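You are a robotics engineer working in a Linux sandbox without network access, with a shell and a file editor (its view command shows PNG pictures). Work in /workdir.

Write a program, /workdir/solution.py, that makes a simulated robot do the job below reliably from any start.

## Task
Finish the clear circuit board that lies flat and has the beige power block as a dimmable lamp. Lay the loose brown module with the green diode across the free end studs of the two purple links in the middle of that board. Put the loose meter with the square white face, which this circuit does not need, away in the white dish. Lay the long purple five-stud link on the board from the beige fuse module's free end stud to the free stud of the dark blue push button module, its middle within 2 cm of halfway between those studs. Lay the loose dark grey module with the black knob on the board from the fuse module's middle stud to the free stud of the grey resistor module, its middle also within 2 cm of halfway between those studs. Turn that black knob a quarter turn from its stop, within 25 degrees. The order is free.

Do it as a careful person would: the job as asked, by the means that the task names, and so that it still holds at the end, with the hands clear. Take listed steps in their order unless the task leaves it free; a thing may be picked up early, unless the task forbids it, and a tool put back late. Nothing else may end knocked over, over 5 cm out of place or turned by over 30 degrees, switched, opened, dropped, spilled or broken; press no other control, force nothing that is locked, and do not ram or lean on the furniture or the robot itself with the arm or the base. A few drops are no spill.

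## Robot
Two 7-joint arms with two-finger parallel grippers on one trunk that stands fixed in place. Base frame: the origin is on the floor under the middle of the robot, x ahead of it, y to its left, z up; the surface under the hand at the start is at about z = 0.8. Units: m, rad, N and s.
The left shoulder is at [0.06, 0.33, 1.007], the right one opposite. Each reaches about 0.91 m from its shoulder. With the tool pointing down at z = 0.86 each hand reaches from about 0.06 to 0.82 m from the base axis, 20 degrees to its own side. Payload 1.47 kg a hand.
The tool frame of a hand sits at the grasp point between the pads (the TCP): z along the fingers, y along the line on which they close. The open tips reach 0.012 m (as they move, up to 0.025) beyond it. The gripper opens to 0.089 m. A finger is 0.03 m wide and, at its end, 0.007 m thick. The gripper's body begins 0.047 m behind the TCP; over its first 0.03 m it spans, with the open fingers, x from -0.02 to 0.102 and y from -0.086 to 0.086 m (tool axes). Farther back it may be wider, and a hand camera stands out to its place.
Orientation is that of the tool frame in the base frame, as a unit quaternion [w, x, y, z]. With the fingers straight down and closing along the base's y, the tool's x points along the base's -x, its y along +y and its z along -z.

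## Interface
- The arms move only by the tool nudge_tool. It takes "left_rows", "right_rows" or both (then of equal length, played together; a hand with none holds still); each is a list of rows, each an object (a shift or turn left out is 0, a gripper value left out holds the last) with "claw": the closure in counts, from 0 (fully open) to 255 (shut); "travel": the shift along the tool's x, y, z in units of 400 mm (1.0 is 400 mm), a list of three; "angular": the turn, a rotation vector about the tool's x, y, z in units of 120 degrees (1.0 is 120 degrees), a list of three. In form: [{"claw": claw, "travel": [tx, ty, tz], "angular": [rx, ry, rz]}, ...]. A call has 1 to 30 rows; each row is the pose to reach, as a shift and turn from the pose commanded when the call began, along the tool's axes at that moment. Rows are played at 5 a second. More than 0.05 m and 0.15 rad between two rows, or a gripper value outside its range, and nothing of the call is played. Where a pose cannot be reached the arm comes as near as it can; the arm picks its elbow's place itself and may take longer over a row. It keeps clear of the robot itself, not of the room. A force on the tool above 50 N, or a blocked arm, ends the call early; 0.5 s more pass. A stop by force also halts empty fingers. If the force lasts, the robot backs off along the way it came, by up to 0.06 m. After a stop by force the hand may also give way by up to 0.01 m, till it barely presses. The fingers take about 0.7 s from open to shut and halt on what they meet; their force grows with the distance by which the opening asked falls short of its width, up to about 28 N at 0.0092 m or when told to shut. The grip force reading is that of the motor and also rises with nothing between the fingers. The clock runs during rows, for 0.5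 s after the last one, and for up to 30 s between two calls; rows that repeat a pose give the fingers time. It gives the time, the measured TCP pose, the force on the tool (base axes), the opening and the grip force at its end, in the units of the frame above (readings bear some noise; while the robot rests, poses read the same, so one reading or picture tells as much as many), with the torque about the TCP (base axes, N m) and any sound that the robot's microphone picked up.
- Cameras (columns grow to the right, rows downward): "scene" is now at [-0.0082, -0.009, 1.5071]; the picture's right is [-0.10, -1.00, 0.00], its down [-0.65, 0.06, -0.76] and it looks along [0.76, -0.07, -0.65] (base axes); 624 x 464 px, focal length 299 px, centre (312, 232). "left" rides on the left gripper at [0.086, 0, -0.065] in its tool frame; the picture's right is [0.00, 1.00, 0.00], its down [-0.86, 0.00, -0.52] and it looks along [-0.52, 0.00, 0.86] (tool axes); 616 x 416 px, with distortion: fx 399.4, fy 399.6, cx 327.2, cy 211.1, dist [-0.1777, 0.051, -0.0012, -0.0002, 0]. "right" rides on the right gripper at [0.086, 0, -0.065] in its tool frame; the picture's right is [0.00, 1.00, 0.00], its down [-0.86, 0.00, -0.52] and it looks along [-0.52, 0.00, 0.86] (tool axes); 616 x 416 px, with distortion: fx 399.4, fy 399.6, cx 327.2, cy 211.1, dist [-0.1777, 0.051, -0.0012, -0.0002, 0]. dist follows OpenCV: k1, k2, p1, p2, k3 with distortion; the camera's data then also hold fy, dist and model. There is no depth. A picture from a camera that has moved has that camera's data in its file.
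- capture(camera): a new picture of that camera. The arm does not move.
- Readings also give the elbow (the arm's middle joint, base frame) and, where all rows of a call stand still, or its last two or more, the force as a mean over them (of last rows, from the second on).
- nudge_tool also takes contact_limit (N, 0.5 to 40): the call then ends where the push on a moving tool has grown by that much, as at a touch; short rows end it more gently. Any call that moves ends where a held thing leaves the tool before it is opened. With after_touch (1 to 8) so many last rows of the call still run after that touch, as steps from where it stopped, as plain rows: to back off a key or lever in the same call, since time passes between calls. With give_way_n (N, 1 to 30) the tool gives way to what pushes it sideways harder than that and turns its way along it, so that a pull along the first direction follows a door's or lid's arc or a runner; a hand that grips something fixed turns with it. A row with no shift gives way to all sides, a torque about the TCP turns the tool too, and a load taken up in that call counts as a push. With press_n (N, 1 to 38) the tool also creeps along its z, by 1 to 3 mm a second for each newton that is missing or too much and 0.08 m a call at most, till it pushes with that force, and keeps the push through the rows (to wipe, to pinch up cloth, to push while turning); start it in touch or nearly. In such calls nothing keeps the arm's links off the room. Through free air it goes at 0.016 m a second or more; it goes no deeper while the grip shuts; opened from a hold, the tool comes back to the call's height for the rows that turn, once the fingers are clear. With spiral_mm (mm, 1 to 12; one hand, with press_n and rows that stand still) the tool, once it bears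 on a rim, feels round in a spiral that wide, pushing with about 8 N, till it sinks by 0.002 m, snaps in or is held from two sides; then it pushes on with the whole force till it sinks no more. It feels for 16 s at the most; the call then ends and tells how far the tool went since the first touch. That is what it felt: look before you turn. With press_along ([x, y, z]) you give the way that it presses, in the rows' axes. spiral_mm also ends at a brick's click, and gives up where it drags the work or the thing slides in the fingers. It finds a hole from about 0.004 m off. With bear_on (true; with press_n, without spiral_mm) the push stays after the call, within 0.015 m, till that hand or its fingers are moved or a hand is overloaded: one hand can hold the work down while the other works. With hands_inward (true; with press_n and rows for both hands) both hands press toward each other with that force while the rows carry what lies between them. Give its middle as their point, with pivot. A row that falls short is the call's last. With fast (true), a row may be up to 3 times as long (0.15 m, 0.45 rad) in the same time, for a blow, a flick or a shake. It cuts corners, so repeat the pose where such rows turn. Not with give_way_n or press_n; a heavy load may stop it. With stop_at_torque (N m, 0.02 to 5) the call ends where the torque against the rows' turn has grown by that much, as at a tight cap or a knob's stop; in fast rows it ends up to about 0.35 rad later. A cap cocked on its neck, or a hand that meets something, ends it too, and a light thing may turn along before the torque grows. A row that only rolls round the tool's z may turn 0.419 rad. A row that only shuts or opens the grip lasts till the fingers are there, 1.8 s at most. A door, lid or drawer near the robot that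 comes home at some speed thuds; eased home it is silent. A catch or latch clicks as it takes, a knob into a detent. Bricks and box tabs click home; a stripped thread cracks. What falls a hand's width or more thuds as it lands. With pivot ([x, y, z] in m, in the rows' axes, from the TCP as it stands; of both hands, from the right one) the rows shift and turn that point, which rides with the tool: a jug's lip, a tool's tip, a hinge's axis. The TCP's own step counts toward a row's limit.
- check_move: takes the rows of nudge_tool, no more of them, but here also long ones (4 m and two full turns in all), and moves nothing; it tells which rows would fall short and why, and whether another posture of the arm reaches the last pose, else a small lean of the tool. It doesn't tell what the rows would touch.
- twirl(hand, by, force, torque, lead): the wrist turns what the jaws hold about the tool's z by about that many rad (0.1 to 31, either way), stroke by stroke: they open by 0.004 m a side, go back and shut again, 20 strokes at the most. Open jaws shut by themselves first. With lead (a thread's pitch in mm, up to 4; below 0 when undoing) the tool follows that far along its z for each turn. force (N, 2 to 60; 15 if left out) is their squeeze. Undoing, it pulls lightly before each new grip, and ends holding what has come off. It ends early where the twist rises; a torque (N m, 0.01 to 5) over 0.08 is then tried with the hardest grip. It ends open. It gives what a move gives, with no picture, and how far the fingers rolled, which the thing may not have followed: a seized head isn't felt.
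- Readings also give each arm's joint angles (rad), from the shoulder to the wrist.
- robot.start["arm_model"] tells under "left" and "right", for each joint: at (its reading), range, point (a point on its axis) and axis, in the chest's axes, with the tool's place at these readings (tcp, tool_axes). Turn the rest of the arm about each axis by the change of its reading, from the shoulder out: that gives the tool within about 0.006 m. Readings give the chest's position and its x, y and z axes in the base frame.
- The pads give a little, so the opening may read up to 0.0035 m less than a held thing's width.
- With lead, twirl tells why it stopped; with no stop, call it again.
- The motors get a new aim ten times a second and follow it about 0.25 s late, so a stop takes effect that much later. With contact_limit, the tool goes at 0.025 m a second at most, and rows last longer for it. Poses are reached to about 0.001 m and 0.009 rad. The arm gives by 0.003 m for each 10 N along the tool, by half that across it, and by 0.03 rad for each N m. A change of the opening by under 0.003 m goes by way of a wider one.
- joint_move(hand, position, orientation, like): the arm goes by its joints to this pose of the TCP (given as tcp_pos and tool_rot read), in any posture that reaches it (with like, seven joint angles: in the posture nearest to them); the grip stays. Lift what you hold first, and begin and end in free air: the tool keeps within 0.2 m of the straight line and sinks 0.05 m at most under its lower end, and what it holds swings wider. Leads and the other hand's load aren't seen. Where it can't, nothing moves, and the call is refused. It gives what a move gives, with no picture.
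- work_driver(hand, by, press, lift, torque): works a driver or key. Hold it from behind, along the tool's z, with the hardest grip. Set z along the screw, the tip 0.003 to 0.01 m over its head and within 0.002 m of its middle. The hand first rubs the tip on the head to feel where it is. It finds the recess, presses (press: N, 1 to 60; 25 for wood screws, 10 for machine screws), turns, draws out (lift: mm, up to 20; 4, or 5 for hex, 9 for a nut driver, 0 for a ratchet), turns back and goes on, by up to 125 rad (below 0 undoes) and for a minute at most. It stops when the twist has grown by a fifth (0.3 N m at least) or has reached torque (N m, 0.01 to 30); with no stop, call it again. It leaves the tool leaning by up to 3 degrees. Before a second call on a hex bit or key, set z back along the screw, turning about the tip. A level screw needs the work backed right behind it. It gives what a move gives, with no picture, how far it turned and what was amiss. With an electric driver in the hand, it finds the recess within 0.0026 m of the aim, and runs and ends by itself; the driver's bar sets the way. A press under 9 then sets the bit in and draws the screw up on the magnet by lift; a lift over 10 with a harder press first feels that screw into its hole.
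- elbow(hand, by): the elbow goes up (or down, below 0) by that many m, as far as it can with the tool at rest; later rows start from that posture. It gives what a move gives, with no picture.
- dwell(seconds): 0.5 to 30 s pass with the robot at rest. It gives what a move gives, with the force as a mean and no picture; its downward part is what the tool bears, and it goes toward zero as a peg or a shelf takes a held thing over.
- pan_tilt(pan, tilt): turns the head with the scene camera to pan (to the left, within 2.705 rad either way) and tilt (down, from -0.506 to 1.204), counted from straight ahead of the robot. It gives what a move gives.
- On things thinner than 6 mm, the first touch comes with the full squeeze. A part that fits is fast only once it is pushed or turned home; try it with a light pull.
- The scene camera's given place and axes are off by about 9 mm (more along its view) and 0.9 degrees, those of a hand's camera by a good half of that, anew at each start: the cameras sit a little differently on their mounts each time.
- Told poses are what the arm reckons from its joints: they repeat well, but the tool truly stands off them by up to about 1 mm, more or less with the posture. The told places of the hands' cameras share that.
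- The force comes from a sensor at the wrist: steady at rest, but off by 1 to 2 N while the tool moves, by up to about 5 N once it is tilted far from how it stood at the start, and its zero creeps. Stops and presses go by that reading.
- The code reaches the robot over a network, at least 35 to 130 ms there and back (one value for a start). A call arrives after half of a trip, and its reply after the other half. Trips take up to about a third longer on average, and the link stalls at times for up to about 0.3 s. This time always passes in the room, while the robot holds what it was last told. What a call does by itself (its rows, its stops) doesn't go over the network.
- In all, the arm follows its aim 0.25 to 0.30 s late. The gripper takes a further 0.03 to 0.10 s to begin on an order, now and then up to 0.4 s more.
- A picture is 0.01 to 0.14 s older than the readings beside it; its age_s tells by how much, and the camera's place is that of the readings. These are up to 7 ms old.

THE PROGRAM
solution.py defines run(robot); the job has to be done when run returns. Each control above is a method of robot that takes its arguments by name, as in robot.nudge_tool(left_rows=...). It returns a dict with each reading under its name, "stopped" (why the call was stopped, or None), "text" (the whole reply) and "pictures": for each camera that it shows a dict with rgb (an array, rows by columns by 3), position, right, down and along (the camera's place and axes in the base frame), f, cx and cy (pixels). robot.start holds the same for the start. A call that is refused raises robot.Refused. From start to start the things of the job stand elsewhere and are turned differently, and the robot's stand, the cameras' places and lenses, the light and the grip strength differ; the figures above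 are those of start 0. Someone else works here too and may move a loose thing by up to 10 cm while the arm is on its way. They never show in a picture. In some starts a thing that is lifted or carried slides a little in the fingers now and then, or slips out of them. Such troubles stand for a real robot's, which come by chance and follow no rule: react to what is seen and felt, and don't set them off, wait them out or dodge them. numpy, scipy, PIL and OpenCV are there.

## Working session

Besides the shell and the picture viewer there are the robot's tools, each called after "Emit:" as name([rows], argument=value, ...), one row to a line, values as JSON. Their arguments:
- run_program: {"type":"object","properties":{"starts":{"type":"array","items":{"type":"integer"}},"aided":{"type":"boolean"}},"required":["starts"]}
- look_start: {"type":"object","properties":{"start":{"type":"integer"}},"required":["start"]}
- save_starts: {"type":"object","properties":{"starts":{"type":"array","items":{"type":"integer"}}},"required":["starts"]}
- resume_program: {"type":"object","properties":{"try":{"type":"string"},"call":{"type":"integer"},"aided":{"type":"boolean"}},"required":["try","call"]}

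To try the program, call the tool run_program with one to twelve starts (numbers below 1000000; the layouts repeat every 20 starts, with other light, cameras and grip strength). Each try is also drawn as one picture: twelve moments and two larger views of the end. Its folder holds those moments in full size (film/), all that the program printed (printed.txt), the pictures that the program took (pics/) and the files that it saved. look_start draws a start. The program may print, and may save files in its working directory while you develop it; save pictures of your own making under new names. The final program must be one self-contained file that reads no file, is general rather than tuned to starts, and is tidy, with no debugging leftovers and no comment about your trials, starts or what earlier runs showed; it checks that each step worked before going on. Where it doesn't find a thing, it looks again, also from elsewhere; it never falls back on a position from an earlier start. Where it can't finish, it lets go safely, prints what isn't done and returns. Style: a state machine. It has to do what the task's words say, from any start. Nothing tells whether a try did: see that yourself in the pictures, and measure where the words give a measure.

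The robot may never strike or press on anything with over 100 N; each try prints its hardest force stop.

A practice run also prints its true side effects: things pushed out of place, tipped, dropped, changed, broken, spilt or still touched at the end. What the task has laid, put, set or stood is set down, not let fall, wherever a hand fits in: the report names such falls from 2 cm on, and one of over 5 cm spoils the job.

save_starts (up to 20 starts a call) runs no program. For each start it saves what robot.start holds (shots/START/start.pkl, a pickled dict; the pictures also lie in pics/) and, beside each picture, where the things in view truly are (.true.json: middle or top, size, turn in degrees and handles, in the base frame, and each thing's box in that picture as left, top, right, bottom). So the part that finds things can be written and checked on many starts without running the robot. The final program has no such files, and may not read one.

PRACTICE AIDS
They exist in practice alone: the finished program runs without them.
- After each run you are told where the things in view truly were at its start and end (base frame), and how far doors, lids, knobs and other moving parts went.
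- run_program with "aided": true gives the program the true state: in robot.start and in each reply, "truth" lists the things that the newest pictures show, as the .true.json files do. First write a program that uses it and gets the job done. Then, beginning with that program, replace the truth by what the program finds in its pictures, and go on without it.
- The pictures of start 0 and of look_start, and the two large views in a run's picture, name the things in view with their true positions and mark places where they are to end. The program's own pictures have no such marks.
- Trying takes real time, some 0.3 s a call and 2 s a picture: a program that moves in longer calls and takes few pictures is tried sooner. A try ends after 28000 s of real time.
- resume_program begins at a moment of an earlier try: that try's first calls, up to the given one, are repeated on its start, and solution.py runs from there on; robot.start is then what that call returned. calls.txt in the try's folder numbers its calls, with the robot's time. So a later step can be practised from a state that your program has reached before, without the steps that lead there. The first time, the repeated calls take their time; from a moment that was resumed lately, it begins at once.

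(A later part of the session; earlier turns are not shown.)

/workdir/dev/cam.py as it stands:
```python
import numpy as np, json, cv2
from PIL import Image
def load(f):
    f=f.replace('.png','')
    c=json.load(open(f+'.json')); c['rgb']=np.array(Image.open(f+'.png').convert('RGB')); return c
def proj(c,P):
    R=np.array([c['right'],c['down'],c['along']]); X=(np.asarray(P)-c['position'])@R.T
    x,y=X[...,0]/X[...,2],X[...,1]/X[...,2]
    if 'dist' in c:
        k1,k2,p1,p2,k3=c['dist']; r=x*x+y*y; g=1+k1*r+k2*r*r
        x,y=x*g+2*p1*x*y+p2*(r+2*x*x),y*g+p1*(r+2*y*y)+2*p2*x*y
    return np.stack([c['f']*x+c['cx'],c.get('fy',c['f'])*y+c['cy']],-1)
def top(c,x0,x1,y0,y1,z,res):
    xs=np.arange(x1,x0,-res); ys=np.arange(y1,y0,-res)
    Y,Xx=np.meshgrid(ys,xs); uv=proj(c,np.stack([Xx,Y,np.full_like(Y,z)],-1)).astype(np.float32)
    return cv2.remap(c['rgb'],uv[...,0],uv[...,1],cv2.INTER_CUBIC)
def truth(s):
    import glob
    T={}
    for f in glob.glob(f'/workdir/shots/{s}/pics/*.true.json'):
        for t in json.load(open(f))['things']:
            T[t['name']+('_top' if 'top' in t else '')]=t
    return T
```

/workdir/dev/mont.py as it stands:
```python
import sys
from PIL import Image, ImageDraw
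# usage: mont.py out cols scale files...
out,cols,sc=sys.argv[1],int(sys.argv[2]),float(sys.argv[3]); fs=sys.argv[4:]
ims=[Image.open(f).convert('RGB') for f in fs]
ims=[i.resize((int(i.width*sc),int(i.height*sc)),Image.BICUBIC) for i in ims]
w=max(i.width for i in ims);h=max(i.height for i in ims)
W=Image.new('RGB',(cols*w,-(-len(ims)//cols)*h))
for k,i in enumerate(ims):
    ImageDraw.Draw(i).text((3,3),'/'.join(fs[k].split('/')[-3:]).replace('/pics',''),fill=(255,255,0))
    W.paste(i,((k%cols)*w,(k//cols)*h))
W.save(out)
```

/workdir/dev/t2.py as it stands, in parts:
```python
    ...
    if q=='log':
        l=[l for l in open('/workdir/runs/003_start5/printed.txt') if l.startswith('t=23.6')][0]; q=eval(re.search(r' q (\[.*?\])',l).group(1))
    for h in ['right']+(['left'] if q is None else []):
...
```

View /workdir/dev/a.png

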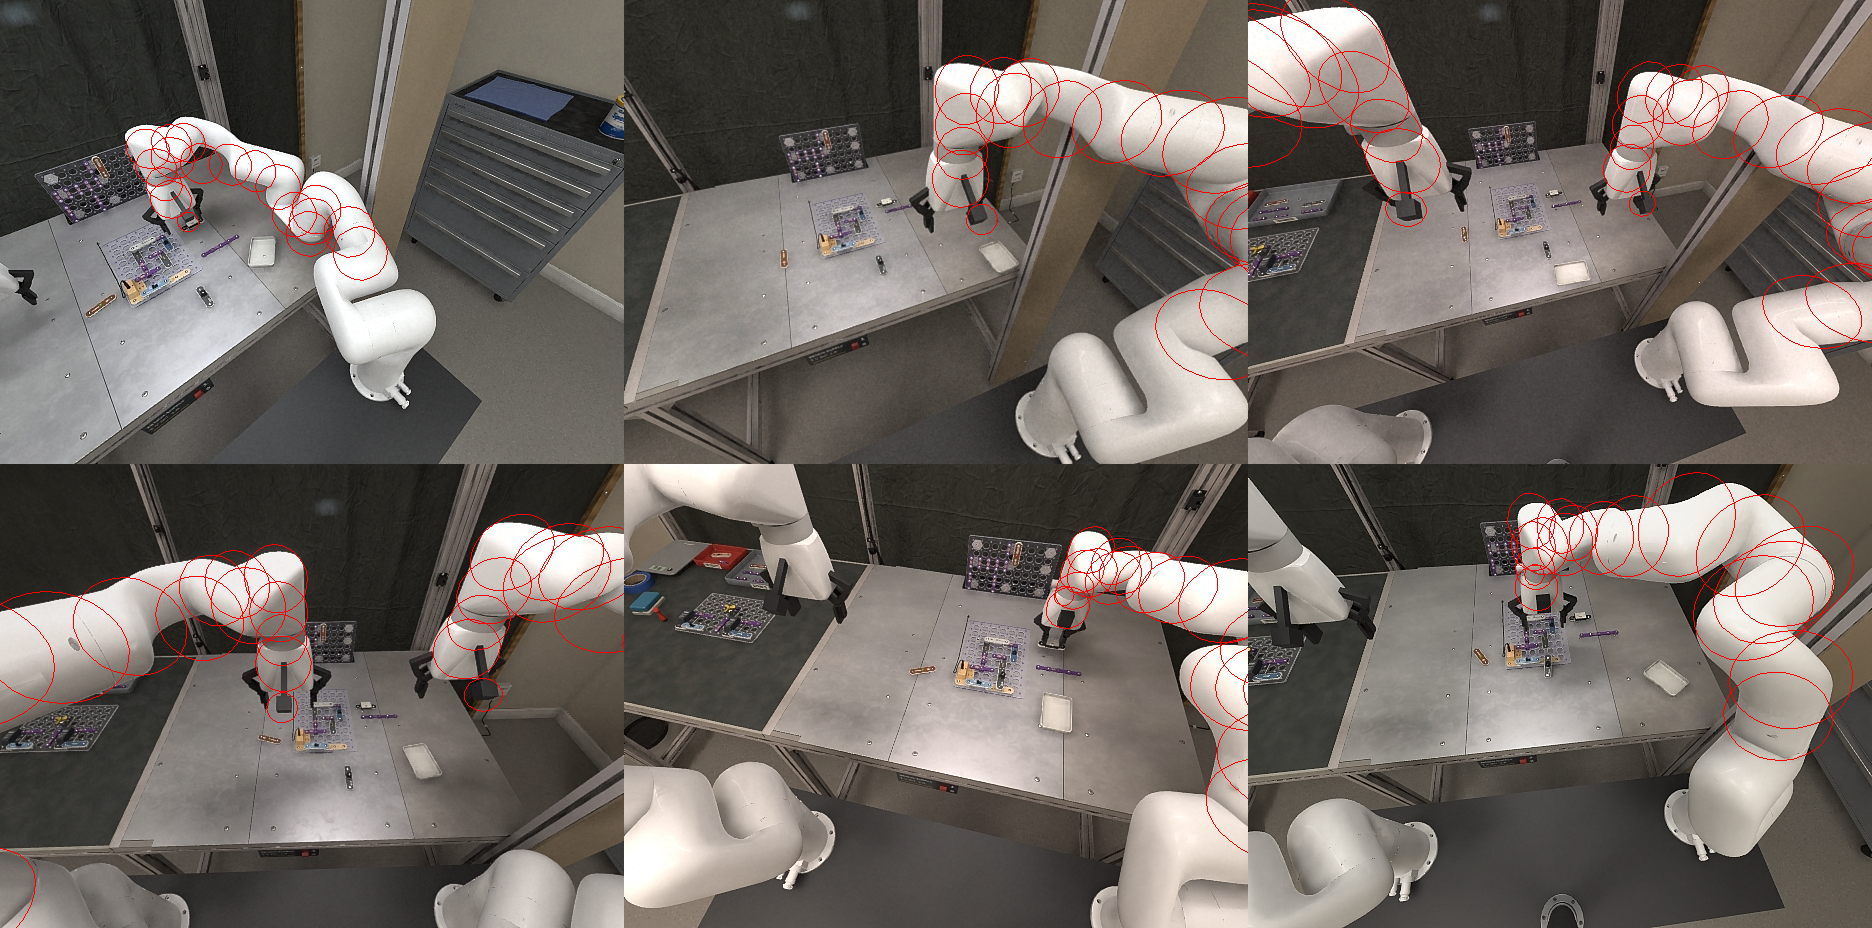

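```bash
cd /workdir; cat > dev/t1.py <<'E'
from cam import *
def patch(f,c,yaw,z,hx=.048,hy=.024,res=.0001):
    cam=load('/workdir/runs/'+f); u=np.arange(-hx,hx,res)[:960]; v=np.arange(hy,-hy,-res)[:480]
    U,V=np.meshgrid(u,v); a=np.radians(yaw)
    P=np.stack([c[0]+U*np.cos(a)-V*np.sin(a),c[1]+U*np.sin(a)+V*np.cos(a),np.full_like(U,z)],-1)
    uv=proj(cam,P).astype(np.float32); im=cv2.remap(cam['rgb'],uv[...,0],uv[...,1],cv2.INTER_CUBIC)
    im[40::50,30::50]=[0,255,0];im[41::50,30::50]=[0,255,0];im[40::50,31::50]=[0,255,0];im[41::50,31::50]=[0,255,0]
    return im
ims=[patch('002_start0/pics/024_left',(.619,.104),102,.807),patch('006_start17/pics/045_right',(.422,-.06),-1,.807),
patch('002_start0/pics/015_right',(.742,-.204),-90,.807),patch('006_start17/pics/069_right',(.673,-.217),-91,.807),
patch('003_start5/pics/034_right',(.614,-.223),90,.807),patch('002_start0/pics/003_right',(.497,-.31),141,.814,.096,.048,.0002)]
Image.fromarray(np.vstack([np.hstack(ims[i:i+2]) for i in (0,2,4)])).save('/workdir/dev/a.png')
E
cd dev; python3 t1.py; cd ..; P=runs/006_start17/pics; Q=runs/005_start17/pics; python3 dev/mont.py dev/b.png 3 1 $P/007_right.png $P/042_right.png $P/049_right.png $P/060_right.png $Q/039_right.png $Q/109_right.png
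```

```text
(no output)
```

View /workdir/dev/a.png

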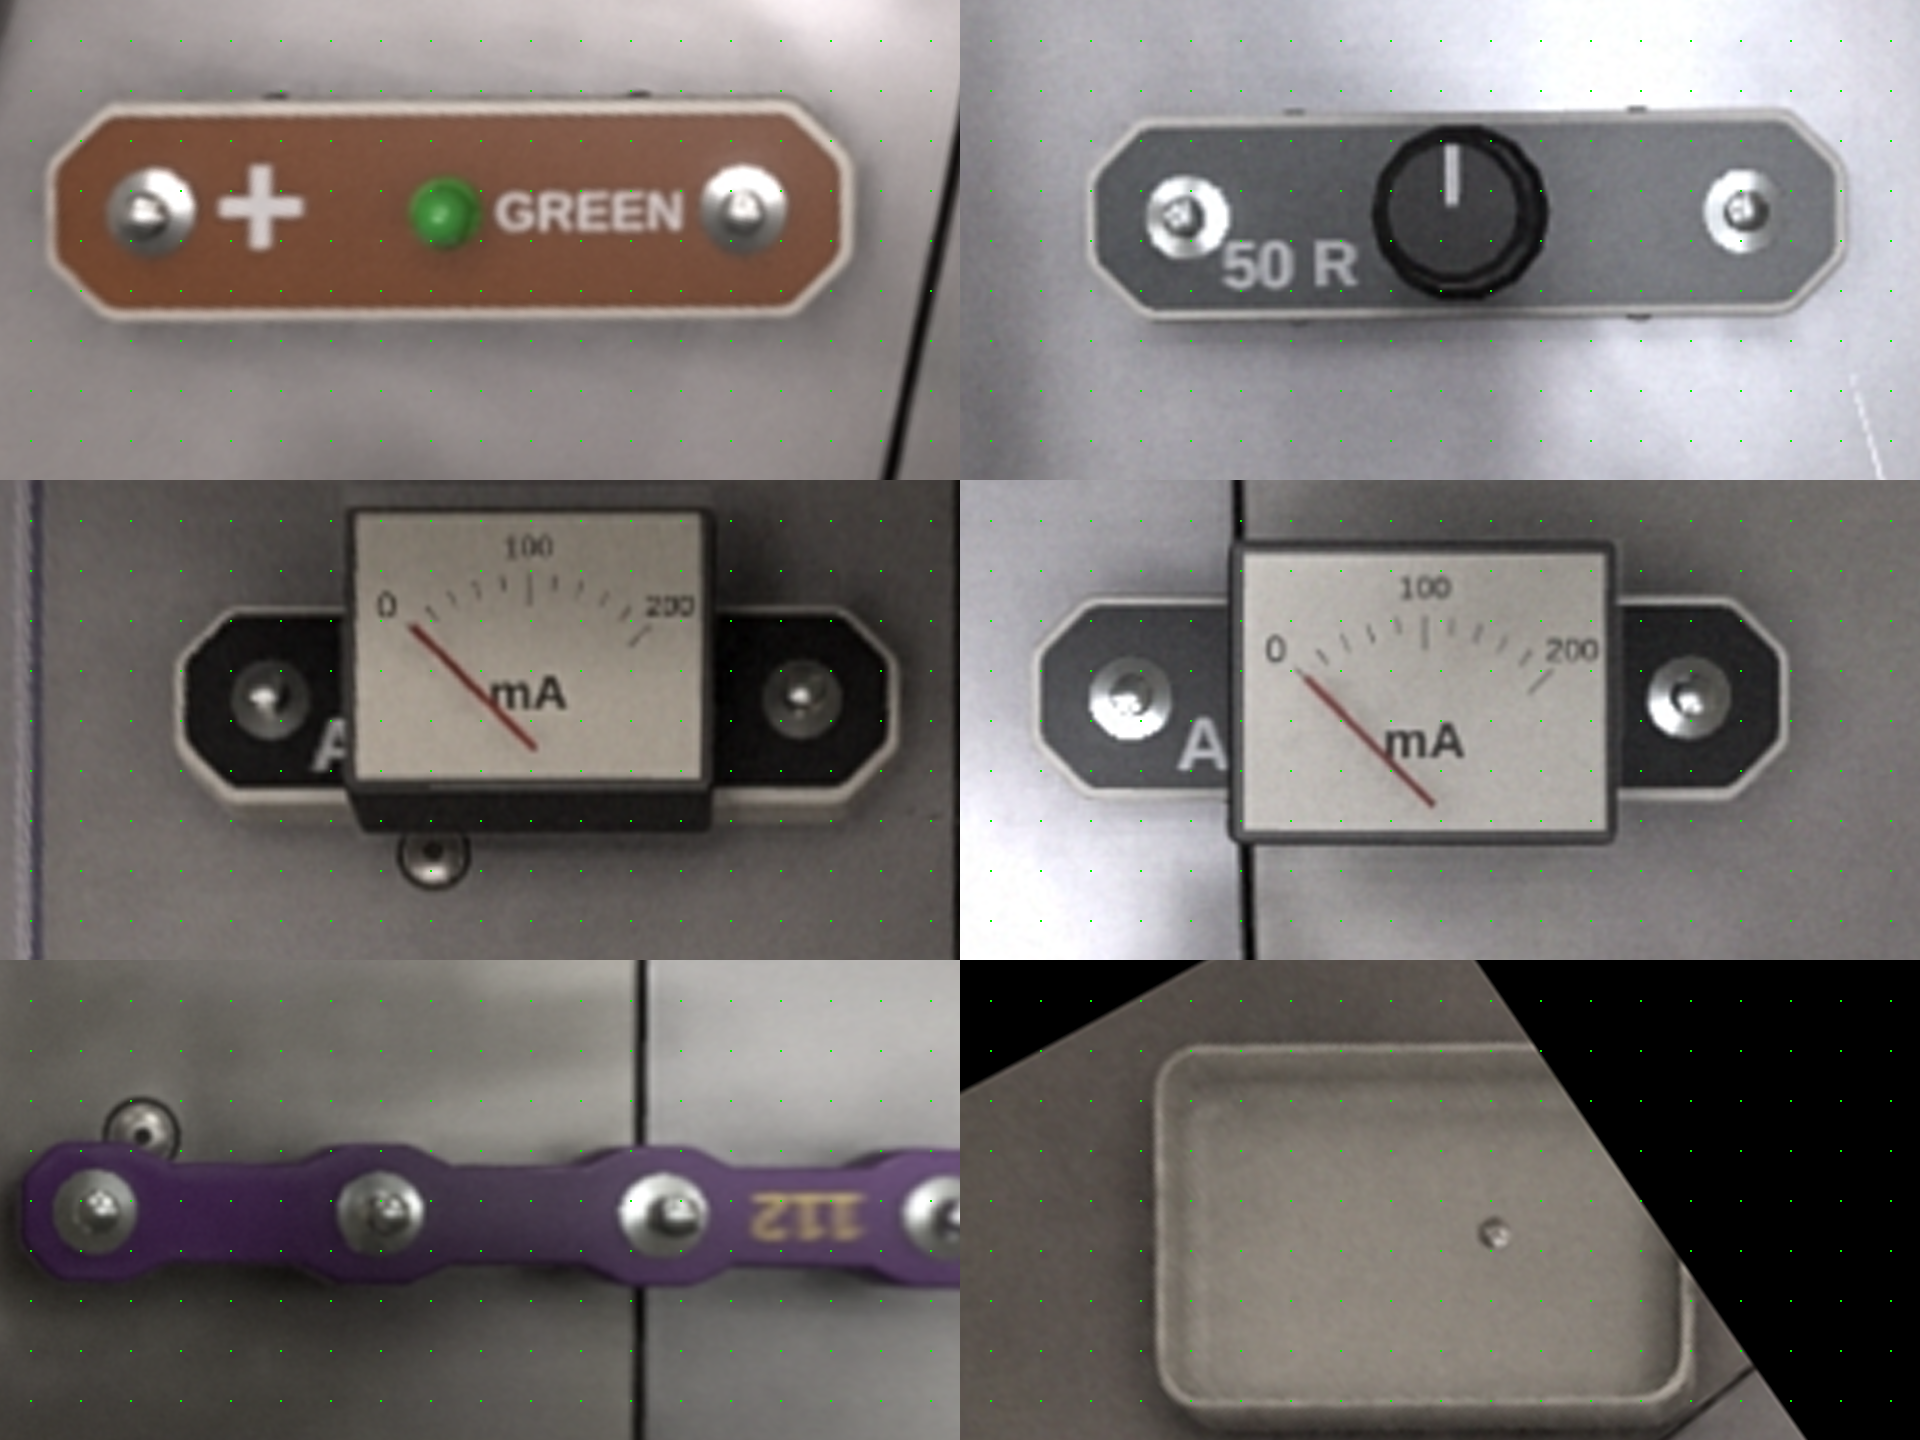

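View /workdir/dev/b.png

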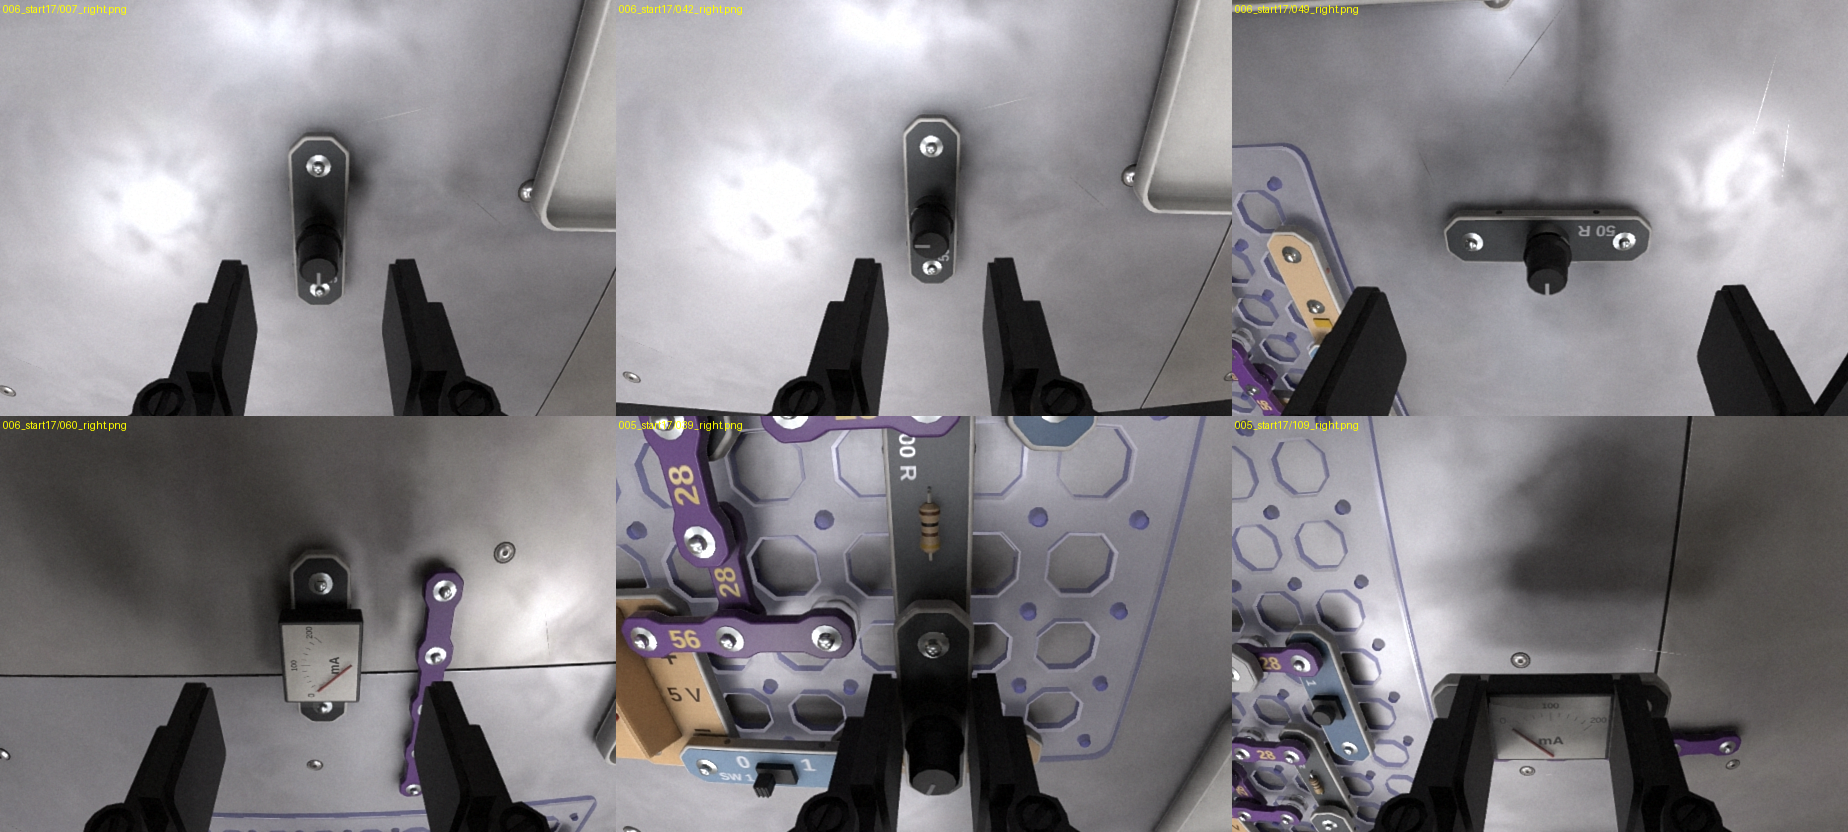

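```bash
cd /workdir; cat > dev/t1.py <<'E'
from cam import *
from base import *
import re,glob
for s in range(8):
    st=pickle.load(open(f'/workdir/shots/{s}/start.pkl','rb'))
    for h in ('left','right'):
        q=st[h+'_tool_rot'];R=Rot.from_quat([*q[1:],q[0]]).as_matrix();c=st['pictures'][h]
        C=np.array([c['right'],c['down'],c['along']]).T
        print(s,h,np.round(R.T@(c['position']-st[h+'_tcp_pos'])*1000,1),np.round((R.T@C)[:,2],4),np.round((np.array(st['arm_model'][h]['tcp'])+st['chest position']-st[h+'_tcp_pos'])*1000,1))
for n in (27,29,31,33,35):
    c=load(f'/workdir/runs/002_start0/pics/{n:03d}_left'); g=cv2.cvtColor(c['rgb'],cv2.COLOR_RGB2GRAY).astype(np.float32)[140:204,212:276]
    if n==27:g0=g
    print(c['position'],c['along'],c['right'],np.round(cv2.phaseCorrelate(g0,g)[0],2),np.round(proj(c,[.6565,.2015,.8]),2))
E
cd dev; python3 t1.py
```

```text
0 left [ 86.6  -0.1 -63.8] [-5.159e-01 -6.000e-04  8.566e-01] [-0.1  0.1 -0. ]
0 right [ 86.   -1.  -65.2] [-5.160e-01 -5.000e-04  8.566e-01] [-0.1  0.1  0. ]
1 left [ 86.4   0.2 -63.7] [-0.5188  0.0014  0.855 ] [ 0.2 -0.1 -0.1]
1 right [ 87.2  -0.5 -65.4] [-0.5176  0.0016  0.8556] [ 0.2 -0.1  0.1]
2 left [ 86.4  -0.1 -63.9] [-0.517  -0.0017  0.8559] [-0.4  0.3  0.2]
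2 right [ 85.6   0.4 -65. ] [-0.517  -0.0012  0.856 ] [-0.2  0.3  0.2]
3 left [ 86.8   0.3 -63.8] [-5.183e-01  8.000e-04  8.552e-01] [-0.2  0.2  0.1]
3 right [ 86.6  -0.9 -65.5] [-5.184e-01  2.000e-04  8.552e-01] [0.1 0.1 0.3]
4 left [ 86.5  -0.3 -63.8] [-5.161e-01  2.000e-04  8.565e-01] [-0.2  0.  -0.2]
4 right [ 85.6   0.4 -65. ] [-5.166e-01 -5.000e-04  8.563e-01] [ 0.   0.1 -0.2]
5 left [ 86.4   0.3 -63.8] [-5.173e-01 -3.000e-04  8.558e-01] [-0.1 -0.2  0.2]
5 right [ 87.3  -0.1 -64.9] [-5.175e-01 -1.000e-04  8.557e-01] [-0.1 -0.2  0.1]
6 left [ 86.1  -0.5 -63.5] [-5.169e-01 -4.000e-04  8.561e-01] [ 0.1  0.2 -0.1]
6 right [ 85.5   0.7 -65.6] [-0.5163 -0.0011  0.8563] [-0.1  0.2  0.2]
7 left [ 86.1  -0.3 -63.6] [-0.5171 -0.003   0.856 ] [-0.3  0.1  0.2]
7 right [ 85.3   0.8 -65.6] [-0.5172 -0.002   0.8559] [0.  0.2 0.3]
[0.5802, 0.2395, 0.9586] [0.5134, 0.0054, -0.8581] [-0.0006, 1.0, 0.0059] [-0. -0.] [239.13 175.28]
[0.5796, 0.2406, 0.9586] [0.5186, -0.0027, -0.855] [-0.0008, 1.0, -0.0036] [ 1.15 -2.11] [240.27 173.66]
[0.5788, 0.2397, 0.9586] [0.5188, -0.0025, -0.8549] [-0.0006, 1.0, -0.0033] [3.61 0.24] [242.37 175.21]
[0.5799, 0.2398, 0.9587] [0.5119, 0.0055, -0.859] [-0.0005, 1.0, 0.0062] [-1.19  0.5 ] [238.5  176.47]
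[0.5791, 0.2403, 0.9578] [0.5184, -0.0027, -0.8551] [-0.0004, 1.0, -0.0035] [1.45 0.06] [240.74 175.59]
```

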